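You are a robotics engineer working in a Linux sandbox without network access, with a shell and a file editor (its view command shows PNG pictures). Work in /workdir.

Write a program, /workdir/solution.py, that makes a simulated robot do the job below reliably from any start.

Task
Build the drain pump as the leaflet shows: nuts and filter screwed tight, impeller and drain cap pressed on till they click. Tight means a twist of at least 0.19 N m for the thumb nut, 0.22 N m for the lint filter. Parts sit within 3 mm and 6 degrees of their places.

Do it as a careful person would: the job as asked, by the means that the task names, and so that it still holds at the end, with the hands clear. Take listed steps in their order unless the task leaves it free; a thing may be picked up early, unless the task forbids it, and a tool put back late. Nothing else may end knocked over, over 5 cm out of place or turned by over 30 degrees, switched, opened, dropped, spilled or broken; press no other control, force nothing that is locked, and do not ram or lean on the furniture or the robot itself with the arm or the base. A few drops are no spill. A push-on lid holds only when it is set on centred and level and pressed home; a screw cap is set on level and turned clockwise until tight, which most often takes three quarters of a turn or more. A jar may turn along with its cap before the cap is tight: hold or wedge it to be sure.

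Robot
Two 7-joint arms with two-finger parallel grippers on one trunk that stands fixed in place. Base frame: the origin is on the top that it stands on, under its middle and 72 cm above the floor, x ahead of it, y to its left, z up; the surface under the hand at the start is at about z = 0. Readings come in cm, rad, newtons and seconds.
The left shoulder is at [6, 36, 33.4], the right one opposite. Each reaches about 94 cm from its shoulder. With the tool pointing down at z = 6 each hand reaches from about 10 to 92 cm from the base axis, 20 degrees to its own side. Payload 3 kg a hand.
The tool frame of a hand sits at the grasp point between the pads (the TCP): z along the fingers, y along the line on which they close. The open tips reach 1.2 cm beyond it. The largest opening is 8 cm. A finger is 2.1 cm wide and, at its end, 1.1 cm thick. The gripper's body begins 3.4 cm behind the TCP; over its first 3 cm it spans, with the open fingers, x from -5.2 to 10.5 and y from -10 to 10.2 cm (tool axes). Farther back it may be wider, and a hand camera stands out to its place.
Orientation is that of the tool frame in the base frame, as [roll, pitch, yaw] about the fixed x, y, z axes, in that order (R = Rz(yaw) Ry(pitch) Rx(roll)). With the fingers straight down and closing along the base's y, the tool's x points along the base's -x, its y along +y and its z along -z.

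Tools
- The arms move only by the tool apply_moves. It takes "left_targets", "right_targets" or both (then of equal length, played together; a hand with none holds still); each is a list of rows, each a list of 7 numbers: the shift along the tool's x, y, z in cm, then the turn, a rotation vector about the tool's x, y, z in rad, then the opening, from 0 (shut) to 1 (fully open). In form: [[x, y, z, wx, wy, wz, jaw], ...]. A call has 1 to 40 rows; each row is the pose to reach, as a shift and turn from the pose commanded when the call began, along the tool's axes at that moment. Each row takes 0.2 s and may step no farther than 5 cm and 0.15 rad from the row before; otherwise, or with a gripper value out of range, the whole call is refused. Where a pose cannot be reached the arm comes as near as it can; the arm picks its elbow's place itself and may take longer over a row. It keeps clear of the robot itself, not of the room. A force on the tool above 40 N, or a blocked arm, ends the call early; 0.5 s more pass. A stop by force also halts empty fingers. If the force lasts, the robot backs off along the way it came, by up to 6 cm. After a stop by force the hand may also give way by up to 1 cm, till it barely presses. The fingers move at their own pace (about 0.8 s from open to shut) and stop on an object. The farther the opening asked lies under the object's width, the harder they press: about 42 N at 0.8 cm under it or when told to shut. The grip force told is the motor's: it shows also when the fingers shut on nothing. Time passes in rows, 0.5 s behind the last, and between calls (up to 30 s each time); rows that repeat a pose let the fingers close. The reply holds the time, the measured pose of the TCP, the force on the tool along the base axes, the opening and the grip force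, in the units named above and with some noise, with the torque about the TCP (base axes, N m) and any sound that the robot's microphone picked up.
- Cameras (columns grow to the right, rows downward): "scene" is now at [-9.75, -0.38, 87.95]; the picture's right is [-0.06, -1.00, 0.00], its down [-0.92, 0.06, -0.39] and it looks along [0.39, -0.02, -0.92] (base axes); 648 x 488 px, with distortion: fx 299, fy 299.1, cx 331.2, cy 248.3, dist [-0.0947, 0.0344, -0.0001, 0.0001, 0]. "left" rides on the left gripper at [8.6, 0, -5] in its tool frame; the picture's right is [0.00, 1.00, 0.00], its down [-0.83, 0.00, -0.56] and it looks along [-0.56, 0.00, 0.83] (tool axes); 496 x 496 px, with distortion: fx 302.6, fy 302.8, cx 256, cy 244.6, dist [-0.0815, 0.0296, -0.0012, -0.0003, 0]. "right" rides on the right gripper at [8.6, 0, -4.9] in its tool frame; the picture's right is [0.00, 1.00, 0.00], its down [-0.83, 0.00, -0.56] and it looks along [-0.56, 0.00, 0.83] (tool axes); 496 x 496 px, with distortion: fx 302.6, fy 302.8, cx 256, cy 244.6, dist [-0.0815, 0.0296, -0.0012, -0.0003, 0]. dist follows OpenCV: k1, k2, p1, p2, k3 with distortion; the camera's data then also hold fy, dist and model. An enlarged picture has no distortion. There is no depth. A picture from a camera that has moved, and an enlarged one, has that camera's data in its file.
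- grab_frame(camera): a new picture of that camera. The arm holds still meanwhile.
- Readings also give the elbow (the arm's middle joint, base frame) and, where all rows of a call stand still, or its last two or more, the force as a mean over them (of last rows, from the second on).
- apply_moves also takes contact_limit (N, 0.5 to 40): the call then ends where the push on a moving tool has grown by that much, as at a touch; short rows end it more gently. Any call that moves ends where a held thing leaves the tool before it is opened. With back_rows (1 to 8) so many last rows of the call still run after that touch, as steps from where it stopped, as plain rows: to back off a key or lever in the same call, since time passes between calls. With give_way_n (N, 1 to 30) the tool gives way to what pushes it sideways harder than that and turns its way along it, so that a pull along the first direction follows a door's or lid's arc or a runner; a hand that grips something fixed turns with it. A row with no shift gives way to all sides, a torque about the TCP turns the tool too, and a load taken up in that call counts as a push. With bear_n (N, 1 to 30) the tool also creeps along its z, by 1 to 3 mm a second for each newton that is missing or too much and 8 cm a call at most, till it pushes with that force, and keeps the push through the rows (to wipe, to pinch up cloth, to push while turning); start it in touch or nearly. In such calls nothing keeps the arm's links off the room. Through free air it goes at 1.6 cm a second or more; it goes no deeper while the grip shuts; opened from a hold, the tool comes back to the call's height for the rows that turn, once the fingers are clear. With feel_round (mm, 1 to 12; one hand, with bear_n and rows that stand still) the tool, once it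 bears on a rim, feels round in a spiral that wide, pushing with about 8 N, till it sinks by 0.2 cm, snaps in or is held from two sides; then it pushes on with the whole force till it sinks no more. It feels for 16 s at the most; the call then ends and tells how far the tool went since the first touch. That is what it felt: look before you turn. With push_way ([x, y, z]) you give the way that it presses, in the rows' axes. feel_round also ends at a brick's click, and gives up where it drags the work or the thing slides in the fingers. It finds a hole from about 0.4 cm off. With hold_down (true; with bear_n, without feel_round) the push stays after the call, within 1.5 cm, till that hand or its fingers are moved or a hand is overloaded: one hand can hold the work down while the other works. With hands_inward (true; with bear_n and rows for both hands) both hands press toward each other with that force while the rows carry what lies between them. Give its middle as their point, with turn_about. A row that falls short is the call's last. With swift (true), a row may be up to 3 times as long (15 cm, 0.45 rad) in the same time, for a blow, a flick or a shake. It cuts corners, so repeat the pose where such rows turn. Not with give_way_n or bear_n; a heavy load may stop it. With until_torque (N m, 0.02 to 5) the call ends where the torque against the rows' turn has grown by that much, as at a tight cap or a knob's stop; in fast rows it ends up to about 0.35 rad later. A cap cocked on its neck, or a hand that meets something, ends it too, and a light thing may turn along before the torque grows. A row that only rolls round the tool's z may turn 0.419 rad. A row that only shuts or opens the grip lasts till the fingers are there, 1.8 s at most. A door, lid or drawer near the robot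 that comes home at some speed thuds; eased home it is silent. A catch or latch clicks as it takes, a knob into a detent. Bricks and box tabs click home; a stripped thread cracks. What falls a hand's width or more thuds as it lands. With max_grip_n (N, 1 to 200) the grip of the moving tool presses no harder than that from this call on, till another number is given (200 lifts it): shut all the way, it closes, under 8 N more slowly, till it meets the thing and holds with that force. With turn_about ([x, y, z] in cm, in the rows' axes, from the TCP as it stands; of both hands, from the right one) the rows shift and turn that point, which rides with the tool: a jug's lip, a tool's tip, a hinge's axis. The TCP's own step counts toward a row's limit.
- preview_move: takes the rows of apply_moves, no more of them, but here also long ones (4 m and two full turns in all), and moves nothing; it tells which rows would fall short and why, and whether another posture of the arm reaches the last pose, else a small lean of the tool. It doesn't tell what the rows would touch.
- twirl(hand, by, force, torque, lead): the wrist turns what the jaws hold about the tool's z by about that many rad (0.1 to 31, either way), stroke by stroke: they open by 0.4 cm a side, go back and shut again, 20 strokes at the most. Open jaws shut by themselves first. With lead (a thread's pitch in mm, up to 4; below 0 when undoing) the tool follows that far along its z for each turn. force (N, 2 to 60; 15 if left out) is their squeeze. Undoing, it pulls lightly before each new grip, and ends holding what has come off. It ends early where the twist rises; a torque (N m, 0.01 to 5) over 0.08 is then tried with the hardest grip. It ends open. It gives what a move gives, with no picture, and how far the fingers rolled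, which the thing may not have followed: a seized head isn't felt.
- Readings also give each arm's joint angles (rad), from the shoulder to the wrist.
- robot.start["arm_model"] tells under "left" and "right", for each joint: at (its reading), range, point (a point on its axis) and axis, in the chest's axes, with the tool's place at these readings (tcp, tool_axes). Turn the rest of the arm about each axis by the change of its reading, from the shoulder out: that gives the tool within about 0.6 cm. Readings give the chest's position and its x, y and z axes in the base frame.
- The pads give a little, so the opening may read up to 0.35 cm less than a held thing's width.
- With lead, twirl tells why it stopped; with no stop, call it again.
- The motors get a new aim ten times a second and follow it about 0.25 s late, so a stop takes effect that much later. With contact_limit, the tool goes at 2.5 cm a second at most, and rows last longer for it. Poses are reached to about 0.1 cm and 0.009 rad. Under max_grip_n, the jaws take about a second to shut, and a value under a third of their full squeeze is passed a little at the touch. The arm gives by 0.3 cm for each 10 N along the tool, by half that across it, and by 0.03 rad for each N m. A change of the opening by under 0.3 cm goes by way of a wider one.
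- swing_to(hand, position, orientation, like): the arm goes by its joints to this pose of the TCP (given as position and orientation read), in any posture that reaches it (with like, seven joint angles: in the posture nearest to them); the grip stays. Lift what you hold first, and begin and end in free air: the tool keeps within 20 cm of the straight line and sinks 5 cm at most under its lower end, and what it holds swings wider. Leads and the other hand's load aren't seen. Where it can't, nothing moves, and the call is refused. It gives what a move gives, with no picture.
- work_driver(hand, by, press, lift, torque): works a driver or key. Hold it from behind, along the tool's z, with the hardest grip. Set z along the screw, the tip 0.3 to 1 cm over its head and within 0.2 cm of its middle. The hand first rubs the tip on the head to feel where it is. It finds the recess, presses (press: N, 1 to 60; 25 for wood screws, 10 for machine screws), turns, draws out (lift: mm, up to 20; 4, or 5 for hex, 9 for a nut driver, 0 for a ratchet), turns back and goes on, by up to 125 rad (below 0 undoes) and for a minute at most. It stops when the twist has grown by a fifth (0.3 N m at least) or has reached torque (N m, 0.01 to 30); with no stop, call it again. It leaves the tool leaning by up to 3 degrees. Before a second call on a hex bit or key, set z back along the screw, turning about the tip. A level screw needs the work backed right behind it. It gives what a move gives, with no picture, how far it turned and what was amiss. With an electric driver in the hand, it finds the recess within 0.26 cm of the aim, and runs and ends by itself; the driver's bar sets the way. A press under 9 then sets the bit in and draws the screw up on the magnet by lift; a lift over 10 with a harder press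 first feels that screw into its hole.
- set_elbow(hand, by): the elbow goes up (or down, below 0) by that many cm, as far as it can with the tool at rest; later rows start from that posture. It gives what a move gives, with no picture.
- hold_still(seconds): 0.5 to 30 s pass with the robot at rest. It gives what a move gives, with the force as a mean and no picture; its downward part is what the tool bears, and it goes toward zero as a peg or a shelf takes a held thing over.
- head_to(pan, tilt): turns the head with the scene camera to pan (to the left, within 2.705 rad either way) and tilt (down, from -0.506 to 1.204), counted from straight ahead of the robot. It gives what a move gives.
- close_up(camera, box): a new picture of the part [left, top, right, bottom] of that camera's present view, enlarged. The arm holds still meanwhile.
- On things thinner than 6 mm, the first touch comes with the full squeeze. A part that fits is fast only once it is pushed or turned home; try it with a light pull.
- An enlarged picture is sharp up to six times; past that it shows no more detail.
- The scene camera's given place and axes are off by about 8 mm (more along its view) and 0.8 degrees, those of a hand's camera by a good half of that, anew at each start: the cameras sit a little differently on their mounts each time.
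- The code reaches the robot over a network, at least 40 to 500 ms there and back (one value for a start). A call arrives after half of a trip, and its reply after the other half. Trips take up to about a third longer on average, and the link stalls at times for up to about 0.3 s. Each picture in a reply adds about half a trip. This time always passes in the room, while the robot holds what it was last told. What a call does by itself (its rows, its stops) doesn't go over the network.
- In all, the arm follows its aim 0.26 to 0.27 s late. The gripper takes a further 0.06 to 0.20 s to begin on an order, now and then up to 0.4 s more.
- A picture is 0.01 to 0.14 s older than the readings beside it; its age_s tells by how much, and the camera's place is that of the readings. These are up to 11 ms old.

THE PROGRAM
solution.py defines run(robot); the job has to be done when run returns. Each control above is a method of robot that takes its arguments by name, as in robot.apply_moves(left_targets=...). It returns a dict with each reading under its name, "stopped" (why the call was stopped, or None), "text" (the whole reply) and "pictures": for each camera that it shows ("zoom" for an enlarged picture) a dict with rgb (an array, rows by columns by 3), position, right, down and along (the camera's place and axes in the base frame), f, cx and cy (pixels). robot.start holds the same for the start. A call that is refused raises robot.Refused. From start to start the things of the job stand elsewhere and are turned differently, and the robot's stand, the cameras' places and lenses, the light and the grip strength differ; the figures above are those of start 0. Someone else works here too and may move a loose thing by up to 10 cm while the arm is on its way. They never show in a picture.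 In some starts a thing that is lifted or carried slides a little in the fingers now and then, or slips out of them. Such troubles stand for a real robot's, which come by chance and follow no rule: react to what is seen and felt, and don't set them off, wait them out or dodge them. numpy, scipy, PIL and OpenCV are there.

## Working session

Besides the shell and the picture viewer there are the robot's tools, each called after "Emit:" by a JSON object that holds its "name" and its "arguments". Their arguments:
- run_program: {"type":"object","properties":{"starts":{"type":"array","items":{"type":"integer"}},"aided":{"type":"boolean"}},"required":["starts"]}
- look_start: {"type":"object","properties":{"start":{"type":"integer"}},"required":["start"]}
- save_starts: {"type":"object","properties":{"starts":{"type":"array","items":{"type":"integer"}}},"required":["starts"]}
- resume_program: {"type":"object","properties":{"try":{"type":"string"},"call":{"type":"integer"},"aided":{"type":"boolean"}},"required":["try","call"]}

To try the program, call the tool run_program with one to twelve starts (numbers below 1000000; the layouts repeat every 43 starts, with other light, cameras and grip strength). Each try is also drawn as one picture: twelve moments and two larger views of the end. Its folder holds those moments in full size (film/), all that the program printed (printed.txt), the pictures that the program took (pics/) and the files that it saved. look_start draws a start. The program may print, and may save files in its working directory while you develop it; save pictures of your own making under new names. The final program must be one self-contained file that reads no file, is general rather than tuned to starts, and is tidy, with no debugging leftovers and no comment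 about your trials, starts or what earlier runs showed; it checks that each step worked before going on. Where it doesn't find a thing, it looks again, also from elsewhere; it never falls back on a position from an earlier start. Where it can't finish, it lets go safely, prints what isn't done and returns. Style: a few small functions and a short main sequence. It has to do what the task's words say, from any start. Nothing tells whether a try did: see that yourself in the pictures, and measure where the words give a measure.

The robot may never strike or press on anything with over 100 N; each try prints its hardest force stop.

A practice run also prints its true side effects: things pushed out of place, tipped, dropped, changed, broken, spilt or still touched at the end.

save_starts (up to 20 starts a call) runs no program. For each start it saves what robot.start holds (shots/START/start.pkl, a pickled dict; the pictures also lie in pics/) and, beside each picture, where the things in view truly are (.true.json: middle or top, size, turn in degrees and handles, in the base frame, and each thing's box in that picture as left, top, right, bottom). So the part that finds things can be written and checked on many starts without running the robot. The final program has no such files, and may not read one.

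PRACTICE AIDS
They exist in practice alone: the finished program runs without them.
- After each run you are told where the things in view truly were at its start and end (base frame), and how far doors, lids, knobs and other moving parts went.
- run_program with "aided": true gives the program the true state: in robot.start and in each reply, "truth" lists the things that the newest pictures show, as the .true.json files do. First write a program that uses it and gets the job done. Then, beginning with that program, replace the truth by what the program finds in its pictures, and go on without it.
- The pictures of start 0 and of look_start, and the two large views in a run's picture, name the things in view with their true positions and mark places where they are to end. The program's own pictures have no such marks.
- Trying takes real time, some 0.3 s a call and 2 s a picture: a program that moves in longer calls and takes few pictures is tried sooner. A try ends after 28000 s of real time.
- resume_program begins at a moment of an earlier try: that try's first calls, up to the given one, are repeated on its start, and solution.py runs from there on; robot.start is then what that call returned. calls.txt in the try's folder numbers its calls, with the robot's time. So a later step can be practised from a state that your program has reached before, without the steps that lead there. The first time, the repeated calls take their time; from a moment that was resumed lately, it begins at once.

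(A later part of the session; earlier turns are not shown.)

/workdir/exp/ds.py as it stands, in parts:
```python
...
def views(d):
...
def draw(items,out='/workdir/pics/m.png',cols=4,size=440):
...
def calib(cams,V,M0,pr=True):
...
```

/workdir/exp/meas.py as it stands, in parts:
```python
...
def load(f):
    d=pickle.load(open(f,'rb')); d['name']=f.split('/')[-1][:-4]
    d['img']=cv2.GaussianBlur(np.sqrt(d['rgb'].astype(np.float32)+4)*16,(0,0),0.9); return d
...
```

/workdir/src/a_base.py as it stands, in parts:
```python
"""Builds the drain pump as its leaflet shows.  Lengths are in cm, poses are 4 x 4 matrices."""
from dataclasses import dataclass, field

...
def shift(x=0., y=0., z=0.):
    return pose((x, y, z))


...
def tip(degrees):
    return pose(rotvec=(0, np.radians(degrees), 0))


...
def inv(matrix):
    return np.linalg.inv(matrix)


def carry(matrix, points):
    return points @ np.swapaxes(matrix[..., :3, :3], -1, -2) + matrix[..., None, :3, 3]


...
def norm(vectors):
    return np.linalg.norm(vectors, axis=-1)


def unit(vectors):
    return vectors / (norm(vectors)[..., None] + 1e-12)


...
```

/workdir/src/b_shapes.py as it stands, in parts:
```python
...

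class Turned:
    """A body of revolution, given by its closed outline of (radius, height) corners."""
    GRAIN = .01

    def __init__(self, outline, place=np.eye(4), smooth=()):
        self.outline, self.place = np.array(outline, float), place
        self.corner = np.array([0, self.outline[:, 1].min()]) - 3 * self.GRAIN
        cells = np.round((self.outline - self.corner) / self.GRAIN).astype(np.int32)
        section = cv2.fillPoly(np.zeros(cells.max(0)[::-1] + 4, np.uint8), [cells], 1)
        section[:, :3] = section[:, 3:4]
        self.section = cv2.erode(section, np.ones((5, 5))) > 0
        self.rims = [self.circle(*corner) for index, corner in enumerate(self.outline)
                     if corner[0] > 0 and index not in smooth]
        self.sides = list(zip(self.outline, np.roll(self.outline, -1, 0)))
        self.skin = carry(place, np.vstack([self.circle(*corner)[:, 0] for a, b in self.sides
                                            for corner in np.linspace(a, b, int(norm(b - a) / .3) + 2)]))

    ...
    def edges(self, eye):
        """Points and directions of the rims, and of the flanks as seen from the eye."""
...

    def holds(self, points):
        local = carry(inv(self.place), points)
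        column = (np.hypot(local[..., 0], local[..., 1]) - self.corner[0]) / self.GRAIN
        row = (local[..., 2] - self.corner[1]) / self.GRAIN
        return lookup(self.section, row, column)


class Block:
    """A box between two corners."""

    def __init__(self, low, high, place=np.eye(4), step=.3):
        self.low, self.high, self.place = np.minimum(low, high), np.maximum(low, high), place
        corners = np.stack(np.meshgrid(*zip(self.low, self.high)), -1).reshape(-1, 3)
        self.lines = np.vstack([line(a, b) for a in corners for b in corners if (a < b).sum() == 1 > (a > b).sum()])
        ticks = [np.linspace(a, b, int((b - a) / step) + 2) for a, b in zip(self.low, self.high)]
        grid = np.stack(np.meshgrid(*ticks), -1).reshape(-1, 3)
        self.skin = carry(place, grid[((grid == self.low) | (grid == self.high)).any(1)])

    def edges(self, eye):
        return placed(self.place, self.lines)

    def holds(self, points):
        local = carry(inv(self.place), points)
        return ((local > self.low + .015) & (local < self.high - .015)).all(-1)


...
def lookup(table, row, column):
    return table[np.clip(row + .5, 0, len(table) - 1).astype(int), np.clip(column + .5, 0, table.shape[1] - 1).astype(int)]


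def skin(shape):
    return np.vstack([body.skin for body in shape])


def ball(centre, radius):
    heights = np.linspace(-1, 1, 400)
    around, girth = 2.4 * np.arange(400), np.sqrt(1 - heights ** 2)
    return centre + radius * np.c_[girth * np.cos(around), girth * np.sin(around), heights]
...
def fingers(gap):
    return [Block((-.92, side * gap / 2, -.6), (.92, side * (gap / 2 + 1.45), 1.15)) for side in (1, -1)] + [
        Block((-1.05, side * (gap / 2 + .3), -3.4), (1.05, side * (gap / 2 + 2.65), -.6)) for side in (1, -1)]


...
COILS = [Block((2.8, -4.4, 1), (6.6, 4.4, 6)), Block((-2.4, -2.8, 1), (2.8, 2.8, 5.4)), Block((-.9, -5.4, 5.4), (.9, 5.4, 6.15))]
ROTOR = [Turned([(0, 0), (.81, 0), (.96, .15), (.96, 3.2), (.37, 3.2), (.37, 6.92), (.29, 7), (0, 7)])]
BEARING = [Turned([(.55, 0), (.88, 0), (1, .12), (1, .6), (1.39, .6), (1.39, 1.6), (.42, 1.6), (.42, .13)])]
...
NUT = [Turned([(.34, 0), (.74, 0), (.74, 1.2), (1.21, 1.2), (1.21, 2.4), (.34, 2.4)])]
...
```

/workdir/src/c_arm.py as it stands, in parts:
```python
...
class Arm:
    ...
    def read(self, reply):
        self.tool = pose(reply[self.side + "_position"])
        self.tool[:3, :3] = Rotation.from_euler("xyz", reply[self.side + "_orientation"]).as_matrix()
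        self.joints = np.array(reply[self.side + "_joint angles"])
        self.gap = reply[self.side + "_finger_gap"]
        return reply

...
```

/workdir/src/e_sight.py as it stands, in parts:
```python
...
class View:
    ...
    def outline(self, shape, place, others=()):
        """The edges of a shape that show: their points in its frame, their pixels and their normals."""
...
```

```bash
cd /workdir && cat src/e_sight.py exp/dev.py exp/ds.py exp/fake.py exp/e12.py
```

```text
# ---------------------------------------------------------------- seeing

class Camera:
    """A camera, with the error of its mount as far as that is known."""

    def __init__(self, robot, name, arm=None):
        self.robot, self.name, self.arm, self.error = robot, name, arm, np.eye(4)
        self.lens = robot.start["pictures"][name]
        self.mount = inv(arm.tool) @ picture_pose(self.lens) if arm else picture_pose(self.lens)

    def look(self, point, radius):
        """An enlarged picture of what lies within the radius of a point."""
        lens, size = self.lens, np.array(self.lens["rgb"].shape[1::-1])
        local = carry(inv(self.arm.tool @ self.mount if self.arm else self.mount), np.array([point]))[0]
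        ray = local[:2] / local[2]
        middle = ray * (1 + lens["dist"][0] * min(ray @ ray, 1)) * lens["f"] + (lens["cx"], lens["cy"])
        half = size / 2 * np.clip(2 * radius * lens["f"] / local[2] / size.min(), 1 / 6, 1)
        middle = np.clip(middle, half, size - half)
        reply = self.robot.close_up(camera=self.name, box=np.r_[middle - half, middle + half].astype(int).tolist())
        return View(reply["pictures"]["zoom"], self)


def picture_pose(picture):
    return pose(picture["position"], rotvec(np.column_stack([picture[key] for key in ("right", "down", "along")])))


class View:
    """A picture, the place it was taken from, and the fingers that show in it."""

    def __init__(self, picture, camera):
        self.camera, self.told = camera, picture_pose(picture)
        self.f, self.middle = picture["f"], np.array([picture["cx"], picture["cy"]])
        self.rgb = cv2.GaussianBlur(picture["rgb"].astype(np.float32), (0, 0), 1.)
        self.tone = 16 * np.sqrt(self.rgb + 4)
        self.size = np.array(self.rgb.shape[1::-1])
        self.hand = [(fingers(camera.arm.gap), camera.arm.tool)] if camera.arm else []

    @property
    def place(self):
        return self.told @ self.camera.error

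    def pixels(self, points):
        local = carry(inv(self.place), points)
        return local[..., :2] / local[..., 2:] * self.f + self.middle

    def ground(self, pixels, height):
        """Where the rays through some pixels meet a level plane."""
        rays = np.insert((pixels - self.middle) / self.f, 2, 1, axis=-1) @ self.place[:3, :3].T
        return self.place[:3, 3] + rays * (height - self.place[2, 3]) / rays[..., 2:]

    def outline(self, shape, place, others=()):
        """The edges of a shape that show: their points in its frame, their pixels and their normals."""
        eye = self.place[:3, 3]
        edges = np.vstack([body.edges(carry(inv(place), eye[None])[0]) for body in shape])
        points, pixels = carry(place, edges[:, 0]), self.pixels(carry(place, edges[:, 0]))
        rays = points[:, None] + unit(eye - points)[:, None] * np.geomspace(.05, 12, 48)[:, None]
        shown = ((pixels > 3) & (pixels < self.size - 4)).all(1)
        for bodies, frame in [(shape, place), *others, *self.hand]:
            for body in bodies:
                shown[shown] = ~body.holds(carry(inv(frame), rays[shown])).any(1)
        along = unit(self.pixels(carry(place, edges[:, 0] + .01 * edges[:, 1])) - pixels)
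        return edges[shown, 0], pixels[shown], along[shown, ::-1] * (1, -1)

    def steps(self, pixels, normals, reach):
        """How far along each normal the nearest good edge lies, and how strong it is."""
        ticks = np.arange(-np.ceil(reach) - 1, np.ceil(reach) + 1.1, .5)
        spots = pixels[:, None] + normals[:, None] * ticks[:, None]
        profile = sum(cv2.remap(self.tone, (spots + side * normals[:, None, ::-1] * (1, -1)).astype(np.float32), None,
                                cv2.INTER_LINEAR, borderMode=cv2.BORDER_REPLICATE) for side in (-2, 0, 2)) / 3
        slope = norm(profile[:, 2:] - profile[:, :-2])
        left, here, right = slope[:, :-2], slope[:, 1:-1], slope[:, 2:]
        merit = ((here > left) & (here >= right)) * np.minimum(here, 12) * np.exp(-(ticks[2:-2] / reach) ** 2)
        best = np.arange(len(pixels)), merit.argmax(1)
        offset = ticks[2:-2][best[1]] + (left - right)[best] / np.minimum(4 * (left + right - 2 * here)[best], -1e-6)
        return np.clip(offset, -reach - 1, reach + 1), np.where(merit[best] > 0, here[best], 0)

    def grain(self, scale, low, high):
        """The edge direction in a window, as its doubled angle, at a scale of so many cells a pixel."""
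        frame = np.array([[scale, 0, -low[0] * scale], [0, scale, -low[1] * scale]])
        window = cv2.warpAffine(cv2.GaussianBlur(self.tone, (0, 0), .4 / scale), frame,
                                tuple(((high - low) * scale).astype(int)), borderMode=cv2.BORDER_REPLICATE)
        slope = cv2.Sobel(window, -1, 1, 0, scale=.25) + 1j * cv2.Sobel(window, -1, 0, 1, scale=.25)
        doubled = (slope ** 2).sum(2) / ((abs(slope) ** 2).sum(2) + 30)
        return cv2.GaussianBlur(np.dstack([doubled.real, doubled.imag]).astype(np.float32), (0, 0), .8)


def match(view, shape, places, reach, others=()):
    """Slides the shape in each of some places over the picture; gives the places where it fits best first."""
    middle = skin(shape).mean(0)
    radius = norm(skin(shape) - middle).max()
    centres = carry(np.array(places), middle[None])[:, 0]
    per_cm = view.f / carry(inv(view.place), centres)[:, 2].mean()
    scale, spots = min(1, (9 + 20 / radius) / per_cm), view.pixels(centres)
    half, slide = int(1.3 * radius * per_cm * scale), int(reach * per_cm * scale) + 1
    low = spots.min(0) - (half + slide + 1) / scale
    grain = view.grain(scale, low, spots.max(0) + (half + slide + 3) / scale)
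    found = []
    for place, centre, spot in zip(places, centres, spots):
        _, pixels, normals = view.outline(shape, place, others)
        cell = np.round((spot - low) * scale).astype(int)
        cells = np.clip(np.round((pixels - low) * scale).astype(int) - cell + half, 0, 2 * half)
        pattern = np.zeros((2 * half + 1, 2 * half + 1, 2), np.float32)
        pattern[cells[:, 1], cells[:, 0]] = np.c_[normals[:, 0] ** 2 - normals[:, 1] ** 2, 2 * normals.prod(1)]
        x, y = cell - half - slide
        window = grain[y:y + 2 * (half + slide) + 1, x:x + 2 * (half + slide) + 1]
        _, score, _, best = cv2.minMaxLoc(cv2.matchTemplate(window, pattern, cv2.TM_CCORR))
        moved = view.ground(spot + (np.array(best) - slide) / scale, centre[2]) - centre
        found.append((score / (norm(pattern).sum() + 20), pose(moved) @ place))
    return [place for _, place in sorted(found, key=lambda entry: -entry[0])]


def refine(views, shape, place, play, others=(), camera=None, reach=.25):
    """Fits the shape's edges to the pictures; gives its place and the share of its edges that were seen.

    play: how far it may be off along and about the base axes.  With a camera, its mount is fitted too.
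    """
    play = np.r_[play, [.5, .5, .8, .012, .012, .012] if camera else []] + 1e-9
    start, error, middle = place, camera and camera.error, carry(place, skin(shape).mean(0)[None])[0]

    def apply(change):
        if camera:
            camera.error = error @ pose(change[6:9], change[9:])
        return pose(middle + change[:3], change[3:6]) @ pose(-middle) @ start

    def misses(change, seen):
        trial = apply(change)
        return np.concatenate([((view.pixels(carry(trial, points)) - pixels) * normals).sum(1) / span
                               for view, points, pixels, normals, span in seen])

    change = np.zeros(len(play))
    for within in reach * np.array([1, .7, .5, .35, .25, .2]):
        place, seen, strength = apply(change), [], []
        for view in views:
            points, pixels, normals = view.outline(shape, place, others)
            if len(points) < 12:
                return start, 0.
            span = max(1.5, within * view.f / norm(view.place[:3, 3] - middle))
            offsets, strong = view.steps(pixels, normals, span)
            seen.append((view, points, pixels + normals * offsets[:, None], normals, span))
            strength.append(np.clip((strong - 1) / 4, 0, 1))
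        miss, strength = misses(change, seen), np.concatenate(strength)
        slope = np.array([misses(change + 1e-4 * step, seen) - miss for step in np.eye(len(play))]).T * 1e4
        step = 0 * change
        for _ in range(6):
            weight = strength / (1 + (4 * (miss + slope @ step)) ** 2)
            normal = slope.T @ (slope * weight[:, None]) + np.diag(play ** -2)
            step = -np.linalg.solve(normal, slope.T @ (weight * miss) + change / play ** 2)
        change = change + step
    return apply(change), (strength / (1 + (2 * (miss + slope @ step)) ** 4)).mean()


def calibrate(views, motor):
    """Finds the motor, and the error of the camera's mount, from pictures of it taken from several sides."""
    camera, others = views[0].camera, [(COILS, motor)]
    rough = [match(view, MOTOR, [motor @ spin(yaw) for yaw in range(-6, 7, 2)], 3, others)[0] for view in views]
    marks = np.array([[0, 0, 7], [0, ROD, 15], [0, -ROD, 15], [7, 8, 1], [7, -8, 1], [-5, 8, 1], [-5, -8, 1]])
    aims = [view.pixels(carry(refine([view], MOTOR, place, [1, 1, 1, .02, .02, .03], [(COILS, place)], reach=.5)[0], marks))
            for view, place in zip(views, rough)]

    def misses(x):
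        camera.error = pose(x[3:6], x[6:])
        place = shift(*x[:2]) @ motor @ spin(x[2])
        return np.concatenate([(view.pixels(carry(place, marks)) - aim).ravel() for view, aim in zip(views, aims)] + [
            x[3:] / [.2, .2, .3, .005, .005, .005]])

    best = optimize.least_squares(misses, np.zeros(9), loss="soft_l1").x
    misses(best)
    motor = shift(*best[:2]) @ motor @ spin(best[2])
    return refine(views, MOTOR, motor, [.3, .3, .05, .002, .002, .02], [(COILS, motor)], camera, .3)


# ---- dev only: logs every call and reply
import pickle as _pk, time as _tm, traceback as _tb
class _Log:
    def __init__(s,robot): s._r=robot; s.clock=0; s.start=robot.start; s.Refused=robot.Refused; s.log=[('start',{},s._strip(robot.start))]
    def _strip(s,r):
        r=dict(r)
        if 'pictures' in r: r['pictures']={k:{a:b for a,b in v.items() if a!='rgb'} for k,v in r['pictures'].items()}
        return r
    def __getattr__(s,n):
        def call(**kw):
            try: r=getattr(s._r,n)(**kw)
            except s.Refused as e: s.log.append((n,kw,{'refused':str(e)})); raise
            s.log.append((n,kw,s._strip(r))); s.last=r
            if 'clock' in r: s.clock=r['clock']
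            return r
        return call
    def note(s,*a): s.log.append(('note',a,{}))
_run=run
def run(robot):
    lg=_Log(robot); t=_tm.time()
    try: _run(lg)
    except Exception: print(_tb.format_exc()[-900:])
    _pk.dump(lg.log,open('log.pkl','wb')); print('calls',len(lg.log),'clock',getattr(lg,'clock',0),'real',round(_tm.time()-t),'cpu',round(_tm.process_time()))
"""dev helpers: load logged runs as Views"""
import pickle,glob,sys,time,json; sys.path.insert(0,'/workdir/exp')
from PIL import Image
G={}
exec(compile(''.join(open(f).read() for f in sorted(glob.glob('/workdir/src/[a-y]_*.py'))),'src','exec'),globals())
np.set_printoptions(precision=2,suppress=True,linewidth=170)
def load_run(d):
    L=pickle.load(open(d+'/log.pkl','rb')); files=sorted(glob.glob(d+'/pics/*.png')); k=3
    for n in L[0][2].get('pictures',{}): L[0][2]['pictures'][n]['rgb']=np.array(Image.open(f'{d}/pics/000_{n}.png').convert('RGB'))
    files=[f for f in files if '/000_' not in f]; k=0
    for n,a,r in L[1:]:
        for name,p in r.get('pictures',{}).items(): p['rgb']=np.array(Image.open(files[k]).convert('RGB')); p['file']=files[k].split('/')[-1]; k+=1
    return L
class Stub: pass
def views(d):
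    L=load_run(d); rb=Stub(); rb.start=L[0][2]; arms={s:Arm(rb,s) for s in('left','right')}
    cams={s:Camera(rb,s,arms[s]) for s in arms}; cams['scene']=Camera(rb,'scene'); out=[]; note=None
    for n,a,r in L[1:]:
        if n=='note': note=a if a[0]=='snap' else note
        elif 'clock' in r: [x.read(r) for x in arms.values()]
        if n=='close_up':
            v=View(r['pictures']['zoom'],cams[a['camera']]); v.name=note[1] if note and a['camera']!='scene' else 'scene'; v.truth=r.get('truth',[]); v.file=r['pictures']['zoom']['file']; v.raw=r['pictures']['zoom']['rgb']; out.append(v)
    return cams,out
def draw(items,out='/workdir/pics/m.png',cols=4,size=440):
    ims=[]
    for v,things,label in items:
        k=size/v.rgb.shape[1]; im=cv2.resize((255*(v.rgb/255.)**.7).astype(np.uint8),None,fx=k,fy=k,interpolation=cv2.INTER_AREA if k<1 else cv2.INTER_CUBIC)[:size]
        im=np.vstack([im,np.zeros((size-len(im),size,3),np.uint8)])
        for t in things:
            for u in (v.outline(*t)[1]+.5)*k-.5: cv2.circle(im,tuple(np.round(u*16).astype(int).tolist()),14,(0,255,0),-1,cv2.LINE_AA,4)
        cv2.putText(im,label,(3,14),0,.45,(255,0,255)); ims.append(im)
    while len(ims)%cols: ims.append(ims[0]*0)
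    cv2.imwrite(out,np.vstack([np.hstack(ims[i:i+cols]) for i in range(0,len(ims),cols)])[...,::-1])
def calib(cams,V,M0,pr=True):
    Ms={}
    for s in('left','right'):
        W=[v for v in V if v.name=='motor' and v.camera.name==s]
        if not W: continue
        t=time.time(); Ms[s],sc=calibrate(W,M0)
        if pr: print(s,Ms[s][:3,3],round(heading(Ms[s][:3,0]),2),'score',round(sc,2),cams[s].error[:3,3],np.degrees(rotvec(cams[s].error)),round(time.time()-t,1))
    return Ms
"""kinematic fake robot for offline checks: python3 exp/fake.py LAYOUT"""
import sys,pickle,json,glob,numpy as np
from scipy.spatial.transform import Rotation
G={}; exec(compile(open('solution.py').read(),'solution.py','exec'),G)
class Fake:
    class Refused(Exception): pass
    def __init__(s,n):
        s.start=pickle.load(open(f'shots/{n}/start.pkl','rb')); s.state={k:v for k,v in s.start.items() if k not in('pictures','arm_model')}
        d=json.load(open(f'shots/{n}/pics/000_scene.true.json')); s.truth=d if isinstance(d,list) else d['things']
        s.arms={k:G['Arm'](s,k) for k in('left','right')}
    def put(s,k,T,q,dt):
        a=s.arms[k]; a.tool,a.joints=T,q; s.state['clock']+=dt
        s.state.update({k+'_position':T[:3,3].tolist(),k+'_orientation':Rotation.from_matrix(T[:3,:3]).as_euler('xyz').tolist(),k+'_joint angles':list(q)}); return dict(s.state)
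    def swing_to(s,hand,position,orientation,like):
        T=G['pose'](position,Rotation.from_euler('xyz',orientation).as_rotvec()); return s.put(hand,T,np.array(like),1+np.abs(np.array(like)-s.arms[hand].joints).max()*1.4)
    def apply_moves(s,**kw):
        k='left' if 'left_targets' in kw else 'right'; rows=kw[k+'_targets']; r=rows[-1]; a=s.arms[k]; T=a.tool@G['pose'](r[:3],r[3:6])
        return s.put(k,T,a.solve(T[None],a.joints[2])[0][0],.7+.2*len(rows))
    def head_to(s,**kw): return dict(s.state)
    def grab_frame(s,camera): return dict(pictures={camera:s.start['pictures'][camera]},truth=s.truth)
    def close_up(s,camera,box): return dict(pictures={'zoom':s.start['pictures'][camera]},truth=s.truth)
if __name__=='__main__':
    for n in sys.argv[1:]: print('layout',n); G['run'](Fake(n))
def proj(pic,cam,P):
    d=carry(inv(cam),np.asarray(P,float)); x,y=d[:,0]/d[:,2],d[:,1]/d[:,2]
    r2=x*x+y*y;k=1+pic['dist'][0]*r2+pic['dist'][1]*r2*r2
    return np.c_[pic['f']*x*k+pic['cx'],pic['f']*y*k+pic['cy']]
def campose(p): return pose(p['position'],rotvec(np.column_stack([p['right'],p['down'],p['along']])))
def run(robot):
    np.set_printoptions(precision=2,suppress=True)
    L,R=Arm(robot,'left'),Arm(robot,'right')
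    for a in(L,R): a.pic=robot.start['pictures'][a.side]; a.mount=inv(a.tool)@campose(a.pic)
    def sw(a,T,q=None):
        q=a.solve(T[None])[0][0] if q is None else q
        t=robot.clock; q0=a.joints; r=a.swing(T,q)
        robot.note('swing',r['clock']-t,q0,q,a.joints,a.tool[:3,3]-T[:3,3])
        if r['stopped']: print('swing',r['stopped'])
    park=lambda a: shift(12,a.outward*88,40)@hand_down(180+85*a.outward)
    for a in(L,R): sw(a,park(a))
    robot.head_to(pan=0,tilt=1.166)
    r=robot.grab_frame(camera='scene'); pic=r['pictures']['scene']; truth=list({(t['name'],round(t['centre'][0]/2) if 'nut' in t['name'] else 0):t for t in r['truth']+robot.start.get('truth',[])}.values())
    for y in(-36,0,36):
        u=proj(pic,campose(pic),[[x,y+s*22,0] for x in(8,62) for s in(-1,1)]); lo,hi=u.min(0),u.max(0)
        robot.close_up(camera='scene',box=[int(lo[0]),int(lo[1]),int(hi[0]),int(hi[1])])
    assert any('leaflet' in t['name'] for t in truth)
    clouds=[column(0,0,4.5,100)]; parts=[]
    for t in truth:
        c=np.array(t['centre'])
        if 'leaflet' in t['name']: clouds.append(carry(shift(c[0],c[1],0)@spin(t['yaw']+90)@shift(-9.65)@tip(20),Block((0,-21,0),(.2,21,28.2)).skin)); clouds.append(carry(shift(c[0],c[1],0),Block((0,-21,26),(10,21,26.5)).skin))
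        elif 'board' not in t['name'] and 'motor' not in t['name']:
            if 'red' in t['name']: M=shift(c[0]-3,c[1]-21.5,1); clouds.append(carry(M,skin(MOTOR+COILS)))
            big='housing' in t['name'] and 'red' not in t['name']
            clouds.append(column(c[0],c[1],6 if big else 3,2*c[2])); parts.append((t['name'],c,max(t['size'])/2))
    rooms={a:Room(clouds+[column(6,36*a.outward,8.5,42),column(6,-36*a.outward,8.5,80)]) for a in(L,R)}
    def goto(a,Ts,pref):
        Ts=np.array(Ts); q,ok=a.solve(Ts); load=skin(fingers(8))
        ok&=rooms[a].headroom(a,q,1.5,load)>1
        for i in sorted(np.flatnonzero(ok),key=lambda i:pref[i]+.1*norm(q[i]-a.joints))[:6]:
            way=route(a,rooms[a],Ts[i],q[i],load)
            if way:
                if way[0][0][2,3]>a.tool[2,3]+.1: a.go(way[0][0])
                try: sw(a,way[0][1],way[1])
                except robot.Refused as e: print('refused',str(e)[:150]); continue
                r=a.go(Ts[i],hold=1)
                if r['stopped'] or norm(a.tool[:3,3]-Ts[i][:3,3])>.6: print('short',a.side,Ts[i][:3,3],a.tool[:3,3],r['stopped'])
                return True
    def snap(a,name,c,rad):
        cam=a.tool@a.mount; u=proj(a.pic,cam,[c])[0]; h=np.clip(rad*a.pic['f']/norm(c-cam[:3,3]),42,248); u=np.clip(u,h,496-h)
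        robot.note('snap',name,a.side,a.tool,a.gap)
        robot.close_up(camera=a.side,box=[int(u[0]-h),int(u[1]-h),int(u[0]+h),int(u[1]+h)])
    def looks(c,d,pitches=(0,20,-15,40)): return [pose(c)@hand_down(y,p)@shift(z=-d) for p in pitches for y in range(0,360,15)],[abs(p)/20 for p in pitches for y in range(0,360,15)]
    done=set()
    for a in(L,R):
        c=M[:3,3]+[0,0,7]
        for yaw,p in((90,0),(180,25),(270,0)):
            Ts=[pose(c)@hand_down(y,p)@shift(z=-20) for y in range(0,360,15)]
            if goto(a,Ts,[abs((y-yaw+180)%360-180) for y in range(0,360,15)]): snap(a,'motor',c,11)
        for i,(name,c,rad) in sorted(enumerate(parts),key=lambda t:t[1][1][1]):
            if i in done or (a is L and c[1]<0 and norm(c[:2]-[6,-36])>34) or norm(c[:2]-[6,36*a.outward])<33: continue
            if goto(a,*looks(c,16)):
                done.add(i); snap(a,name,c,rad+3)
                T=a.tool@shift(z=9.5-max(rad-2,0)); q,ok=a.solve(T[None])
                if ok[0] and rooms[a].headroom(a,q,1.5,skin(fingers(8)))[0]>.5: a.go(T,hold=1); snap(a,name,c,rad+1.5)
        if a is R and robot.start['pictures']['scene']['f']>0 and goto(a,[shift(26,-8,26)@hand_down(-20,45)],[0]): snap(a,'mast',np.array([0,0,15.]),40)
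        if not goto(a,[park(a)],[0]): print('no park')
    print('left out',[parts[i][0] for i in range(len(parts)) if i not in done])
```

View /workdir/start0/pics/000_scene.png

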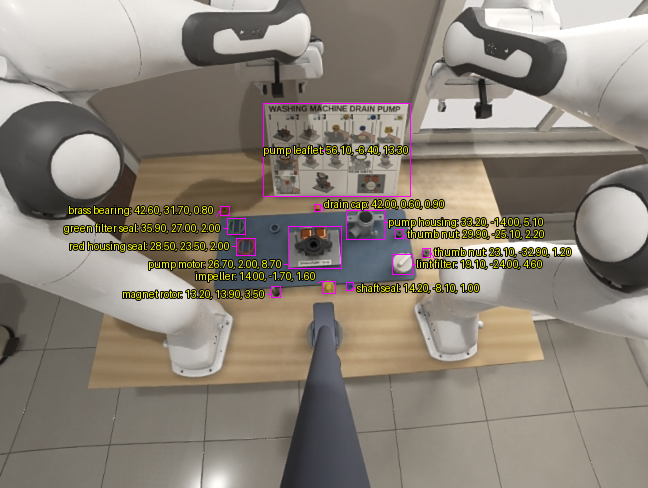

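```bash
cd /workdir && ls runs/019_start62 runs/019_start62/pics pics shots/1 shots/1/pics && python3 - <<'E'
import json,glob
for n in range(20):
    d=json.load(open(f'shots/{n}/pics/000_scene.true.json'))
    T=d if isinstance(d,list) else d['things']
    if n==0: print(json.dumps(T)[:2500])
E
```

```text
pics:
a.png
b.png
l.png
m.png

runs/019_start62:
calls.txt
film
film.png
log.pkl
pics
printed.txt
solution.py

runs/019_start62/pics:
000_left.json
000_left.png
000_right.json
000_right.png
000_scene.json
000_scene.png
006_scene.json
006_scene.png
007_zoom.json
007_zoom.png
008_zoom.json
008_zoom.png
009_zoom.json
009_zoom.png
015_zoom.json
015_zoom.png
019_zoom.json
019_zoom.png
023_zoom.json
023_zoom.png
026_zoom.json
026_zoom.png
029_zoom.json
029_zoom.png
035_zoom.json
035_zoom.png
038_zoom.json
038_zoom.png
041_zoom.json
041_zoom.png
044_zoom.json
044_zoom.png
053_zoom.json
053_zoom.png
057_zoom.json
057_zoom.png
061_zoom.json
061_zoom.png
064_zoom.json
064_zoom.png
067_zoom.json
067_zoom.png
072_zoom.json
072_zoom.png
074_zoom.json
074_zoom.png
078_zoom.json
078_zoom.png
081_zoom.json
081_zoom.png
084_zoom.json
084_zoom.png
088_zoom.json
088_zoom.png
092_zoom.json
092_zoom.png
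094_zoom.json
094_zoom.png
099_zoom.json
099_zoom.png
103_zoom.json
103_zoom.png
106_zoom.json
106_zoom.png

shots/1:
pics
start.pkl

shots/1/pics:
000_left.json
000_left.png
000_left.true.json
000_right.json
000_right.png
000_right.true.json
000_scene.json
000_scene.png
000_scene.true.json
[{"name": "magnet rotor", "centre": [13.2, 13.9, 3.5], "size": [2.0, 2.0, 7.0], "yaw": 20.0, "tilt": 0, "foot_top_z": [0.0, 7.0], "box": [271, 286, 280, 297]}, {"name": "brass bearing", "centre": [42.6, 31.7, 0.8], "size": [2.8, 2.8, 1.6], "yaw": -57.0, "tilt": 0, "foot_top_z": [0.0, 1.6], "box": [220, 206, 229, 215]}, {"name": "shaft seal", "centre": [14.2, -8.1, 1.0], "size": [2.2, 2.2, 0.9], "yaw": -148.0, "tilt": 36, "foot_top_z": [-0.2, 2.2], "box": [346, 282, 353, 290]}, {"name": "red housing seal", "centre": [28.5, 23.5, 2.0], "size": [5.8, 5.8, 0.4], "yaw": -90.0, "tilt": 0, "foot_top_z": [1.8, 2.2], "box": [236, 238, 255, 255]}, {"name": "pump housing", "centre": [33.2, -14.0, 5.1], "size": [11.2, 10.2, 8.1], "yaw": -90.0, "tilt": 0, "foot_top_z": [1.0, 9.1], "box": [346, 210, 384, 239]}, {"name": "green filter seal", "centre": [35.9, 27.0, 2.0], "size": [5.8, 5.8, 0.4], "yaw": -90.0, "tilt": 0, "foot_top_z": [1.8, 2.2], "box": [227, 218, 245, 234]}, {"name": "thumb nut", "centre": [29.9, -25.1, 2.2], "size": [2.5, 2.5, 2.4], "yaw": -75.0, "tilt": 0, "foot_top_z": [1.0, 3.4], "box": [395, 229, 403, 238]}, {"name": "thumb nut", "centre": [23.1, -32.9, 1.2], "size": [2.5, 2.5, 2.4], "yaw": -40.0, "tilt": 0, "foot_top_z": [0.0, 2.4], "box": [422, 248, 430, 257]}, {"name": "impeller", "centre": [14.0, -1.7, 1.6], "size": [3.8, 3.8, 1.9], "yaw": -77.0, "tilt": 23, "foot_top_z": [-0.2, 3.4], "box": [322, 281, 335, 293]}, {"name": "lint filter", "centre": [19.1, -24.0, 4.6], "size":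 [5.8, 5.8, 7.2], "yaw": -49.0, "tilt": 0, "foot_top_z": [1.0, 8.2], "box": [392, 254, 412, 274]}, {"name": "drain cap", "centre": [42.0, 0.6, 0.9], "size": [1.8, 1.8, 2.0], "yaw": 94.0, "tilt": 90, "foot_top_z": [-0.2, 1.9], "box": [314, 204, 320, 211]}, {"name": "pump leaflet", "centre": [56.1, -6.4, 13.3], "size": [42.0, 19.3, 26.5], "yaw": -93.0, "tilt": 0, "foot_top_z": [0.0, 26.5], "box": [263, 103, 410, 196]}, {"name": "pump motor", "centre": [26.7, 2.0, 8.7], "size": [16.0, 12.0, 15.3], "yaw": -90.0, "tilt": 0, "foot_top_z": [1.0, 16.3], "box": [288, 226, 341, 268]}]
```

```bash
cd /workdir && cat exp/mont.py && python3 exp/mont.py pics/m.png 6 300 $(ls runs/019_start62/pics/*zoom.png | tail -n +4) && python3 - <<'E'
import json,glob
for n in range(20):
    d=json.load(open(f'shots/{n}/pics/000_scene.true.json'))
    T=d if isinstance(d,list) else d['things']
    print(n,'; '.join(f"{t['name'].split()[-1][:4] if 'seal' not in t['name'] else t['name'][:3]} {t['centre'][0]:.0f},{t['centre'][1]:.0f}"+(f" T{t['tilt']}" if t['tilt'] else '') for t in T if t['name'] not in('red housing seal','green filter seal')))
E
```

```text
import sys
from PIL import Image, ImageDraw
out,cols,size=sys.argv[1],int(sys.argv[2]),int(sys.argv[3]); fs=sys.argv[4:]
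ims=[Image.open(f).convert('RGB') for f in fs]
ims=[m.resize((size,int(m.height*size/m.width)),Image.LANCZOS) for m in ims]
h=max(m.height for m in ims)
W=Image.new('RGB',(cols*size,h*((len(ims)+cols-1)//cols)))
for i,m in enumerate(ims):
    ImageDraw.Draw(m).text((3,3),fs[i].split('/')[-1][:-4],fill=(255,0,255)); W.paste(m,((i%cols)*size,(i//cols)*h))
W.save(out)
0 roto 13,14; bear 43,32; sha 14,-8 T36; hous 33,-14; nut 30,-25; nut 23,-33; impe 14,-2 T23; filt 19,-24; cap 42,1 T90; leaf 56,-6; moto 27,2
1 roto 28,-6; bear 18,6; sha 19,24; hous 38,-4; nut 30,0; nut 19,-2; impe 22,12; filt 39,-17; cap 27,-22; leaf 61,2; moto 32,12; boar 32,12
2 roto 20,14; bear 43,22; sha 37,22; hous 25,-12; nut 26,24; nut 37,-19; impe 41,41; filt 26,-28; cap 42,9; leaf 60,1; moto 32,7; boar 32,7
3 roto 41,-6; bear 27,13; sha 41,8; hous 41,-18; nut 18,-16; nut 31,-13; impe 17,15; filt 29,-34 T75; cap 16,-4; leaf 58,-12; moto 32,2; boar 32,2
4 roto 44,-11; bear 19,-9 T37; sha 33,34; hous 37,-26; nut 17,-16; nut 18,8; impe 19,17 T23; filt 27,-39; cap 27,-20; leaf 57,-3; moto 32,-3
5 roto 23,30; bear 29,31; sha 23,-3; hous 38,-14; nut 44,11; nut 18,-17; impe 22,25; filt 43,-26; cap 23,-27; leaf 61,-2; moto 32,2; boar 32,2
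6 roto 48,27; bear 15,6; sha 23,8; hous 38,-19; nut 34,10; nut 44,-3; impe 30,27; filt 24,-36; cap 41,-32; leaf 59,1; moto 32,-3; boar 32,-3
7 roto 15,-15; bear 16,10; sha 17,-1; hous 31,-23; nut 13,3; nut 29,-37; impe 20,21; filt 21,-37; cap 35,-9; leaf 56,-0; moto 27,-3; boar 28,-3
8 roto 45,11; bear 20,3; sha 50,22; hous 32,-22; nut 22,-13; nut 43,-5; impe 16,15; filt 49,-36 T75; cap 43,-20; leaf 60,-5; moto 32,-3; boar 32,-3
9 roto 46,24; bear 44,-12; sha 16,12; hous 38,-24; nut 15,-14; nut 13,-17 T90; impe 50,17; filt 25,-38; cap 25,-26; leaf 58,-8
10 roto 43,16; bear 44,-3; sha 35,-4; hous 38,-37; nut 19,-29; impe 18,-3; cap 40,-50; leaf 59,-24; moto 32,-18; boar 32,-18
11 roto 44,15; bear 26,30; sha 39,18; hous 36,-19; nut 45,-4; nut 20,-24; impe 15,17; filt 28,-33; cap 17,-3; leaf 61,-1; moto 32,2; boar 32,2
12 roto 18,9; bear 18,32 T90; sha 54,35; hous 38,-6; nut 26,-6; nut 19,15; impe 28,41; filt 40,-18; cap 16,-11; leaf 60,6; moto 32,12; boar 32,12
13 roto 17,23; bear 33,34 T12; sha 16,-16; hous 38,-14; nut 18,17; nut 19,-6; impe 28,-11; filt 15,4 T75; cap 16,-22; leaf 61,-7; moto 32,2
14 roto 28,31; bear 18,-2; sha 46,2 T51; hous 38,-14; nut 38,-25; nut 20,7; impe 22,16; filt 21,-32; cap 43,-26; leaf 61,-4; moto 32,2; boar 32,2
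15 roto 44,18; bear 43,-2; sha 26,32; hous 34,-16; nut 44,-19; nut 26,-30; impe 43,9; filt 15,-8; cap 44,-9; leaf 58,1; moto 32,2; boar 32,2
16 roto 23,19; bear 15,26; sha 30,-1; hous 38,-4; nut 44,10; nut 16,6; impe 21,13; filt 28,-10; cap 41,-14; leaf 60,20; moto 32,12; boar 32,12
17 roto 48,32; bear 22,13; sha 14,-16; hous 38,-14; nut 15,-7; nut 13,-13 T90; impe 41,20; filt 37,-26; cap 45,-5; leaf 59,-4; moto 32,2; boar 32,2
18 roto 17,12; bear 41,-7; sha 21,-0; hous 31,-21; nut 17,-18; nut 21,11; impe 18,6 T17; filt 17,-10; cap 42,5; leaf 58,2; moto 32,2; boar 32,2
19 roto 15,18; bear 45,44 T12; sha 23,16; hous 36,-8; nut 14,-16 T180; nut 18,6; impe 26,24; filt 39,-24 T75; cap 16,-1 T180; leaf 62,17
```

View /workdir/pics/m.png

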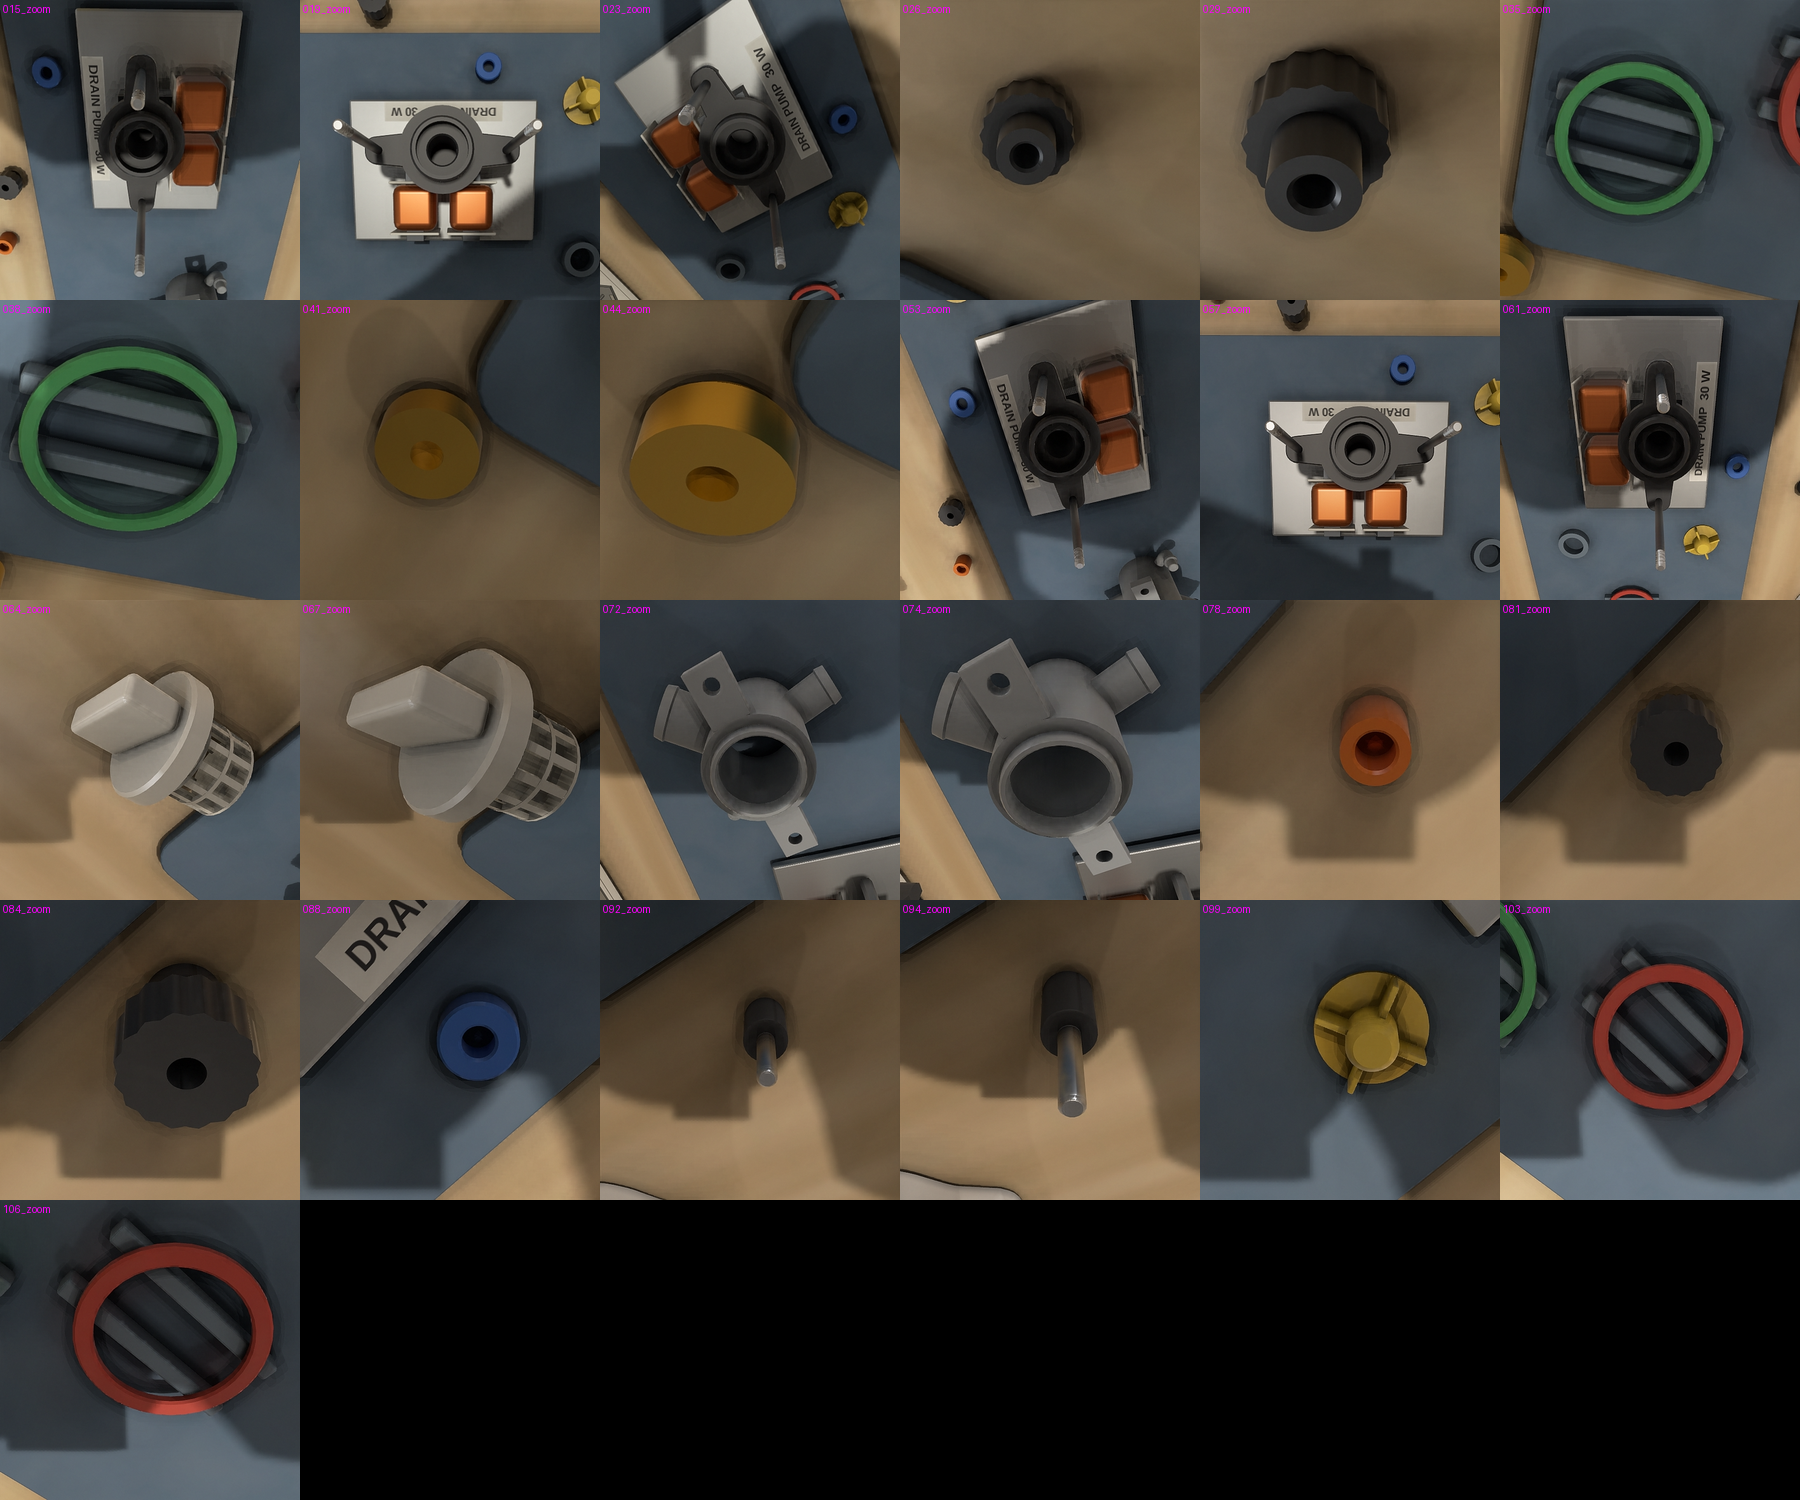

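```bash
cd /workdir && python3 - <<'E'
import re
s=open('src/b_shapes.py').read()
s=s.replace('''class Turned:
    """A body of revolution, given by its closed outline of (radius, height) corners."""
    GRAIN = .01

    def __init__(self, outline, place=np.eye(4), smooth=()):
        self.outline, self.place = np.array(outline, float), place
''','''class Body:
    """What all solids have: a place, a box around them, and points on their skin."""

    def moved(self, matrix):
        body = copy(self)
        body.place, body.skin = matrix @ self.place, carry(matrix, self.skin)
        return body

    def crossing(self, points, eye):
        """The rays from the points to the eye, and where they enter and leave the box."""
        local = carry(inv(self.place), np.vstack([points, eye]))
        start, way = local[:-1], unit(local[-1] - local[:-1]) + 1e-9
        ends = (self.low + .015 - start) / way, (self.high - .015 - start) / way
        return start, way, np.minimum(*ends).max(1).clip(.05), np.maximum(*ends).min(1).clip(None, norm(eye - points))


class Turned(Body):
    """A body of revolution, given by its closed outline of (radius, height) corners."""
    GRAIN = .01

    def __init__(self, outline, place=np.eye(4), smooth=()):
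        self.outline, self.place = np.array(outline, float), place
        (radius, top), foot = self.outline.max(0), self.outline[:, 1].min()
        self.low, self.high = np.array([-radius, -radius, foot]), np.array([radius, radius, top])
''')
s=s.replace("np.array([0, self.outline[:, 1].min()]) - 3","np.array([0, foot]) - 3")
s=s.replace('''    def holds(self, points):
        local = carry(inv(self.place), points)
        column = (np.hypot(local[..., 0], local[..., 1]) - self.corner[0]) / self.GRAIN
        row = (local[..., 2] - self.corner[1]) / self.GRAIN
        return lookup(self.section, row, column)
''','''    def hides(self, points, eye):
        start, way, enter, leave = self.crossing(points, eye)
        hit = leave > enter
        along = enter[hit, None] + (leave - enter)[hit, None] * np.linspace(0, 1, 26) ** 1.5
        x, y, z = start[hit].T[..., None] + way[hit].T[..., None] * along
        hit[hit] = lookup(self.section, (z - self.corner[1]) / self.GRAIN, (np.hypot(x, y) - self.corner[0]) / self.GRAIN).any(1)
        return hit
''')
s=s.replace('class Block:','class Block(Body):')
s=s.replace('''    def holds(self, points):
        local = carry(inv(self.place), points)
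        return ((local > self.low + .015) & (local < self.high - .015)).all(-1)
''','''    def hides(self, points, eye):
        _, _, enter, leave = self.crossing(points, eye)
        return leave > enter
''')
s=s.replace('''def skin(shape):
    return np.vstack([body.skin for body in shape])
''','''def skin(shape):
    return np.vstack([body.skin for body in shape])


def moved(shape, matrix):
    return [body.moved(matrix) for body in shape]
''')
s=s.replace('''ROTOR = [''','''BOARD = [Block((-10.5, -31, -1), (14.5, 31, 0), step=.24)]
RAILS = [Block((x - 3.6, y + side - .35, 0), (x + 3.6, y + side + .35, .8), step=.2)
         for x, y in ((3, 21.5), (10.4, 25)) for side in (1.4, -1.4)]
CUP = [Turned([(1.05, 0), (1.5, 0), (1.5, 1), (1.05, 1)], shift(9.5, 9.5))]
LEAFLET = [Block((0, -21, 0), (.1, 21, 28.2), shift(-9.65) @ tip(20), .24)]
ROTOR = [''')
open('src/b_shapes.py','w').write(s)
s=open('src/a_base.py').read()
s=s.replace("from dataclasses import dataclass, field","from copy import copy\nfrom dataclasses import dataclass")
open('src/a_base.py','w').write(s)
s=open('src/e_sight.py').read()
s=s.replace("self.hand = [(fingers(camera.arm.gap), camera.arm.tool)] if camera.arm else []","self.screens = moved(fingers(camera.arm.gap), camera.arm.tool) if camera.arm else []")
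s=s.replace('''        rays = points[:, None] + unit(eye - points)[:, None] * np.geomspace(.05, 12, 48)[:, None]
        shown = ((pixels > 3) & (pixels < self.size - 4)).all(1)
        for bodies, frame in [(shape, place), *others, *self.hand]:
            for body in bodies:
                shown[shown] = ~body.holds(carry(inv(frame), rays[shown])).any(1)
''','''        shown = ((pixels > 3) & (pixels < self.size - 4)).all(1)
        for body in shape:
            shown[shown] = ~body.hides(edges[shown, 0], carry(inv(place), eye[None])[0])
        for body in [*others, *self.screens]:
            shown[shown] = ~body.hides(points[shown], eye)
''')
s=s.replace("[(COILS, motor)]","moved(COILS, motor)").replace("[(COILS, place)]","moved(COILS, place)")
open('src/e_sight.py','w').write(s)
E
cat > exp/t1.py <<'E'
exec(open('/workdir/exp/ds.py').read())
cams,V=views('runs/019_start62')
for t in V[0].truth+V[1].truth+V[2].truth: 
    if 'red' in t['name']: M0=shift(t['centre'][0]-3,t['centre'][1]-21.5,1)
Ms=calib(cams,V,M0@shift(.7,-.5))
M=Ms['left']
W=[v for v in V if 'seal' in v.name and 'shaft' not in v.name]+[V[4],V[5],V[14],V[0]]
draw([(v,[(BOARD+RAILS+CUP,M)],v.name) for v in W],cols=4,size=450)
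v=[v for v in V if 'nut' in v.name][0]
t=time.time(); 
for i in range(20): v.outline(NUT,shift(14,-16,0))
print((time.time()-t)/20)
E
python3 exp/t1.py
```

```text
left [30.39 12.1   1.  ] 0.19 score 0.69 [0.56 0.07 1.39] [ 0.19  0.45 -0.08] 1.4
right [30.54 12.06  1.03] -0.31 score 0.71 [-0.48  0.44  0.26] [-0.01 -0.3   0.15] 0.9
0.0009744644165039062
```

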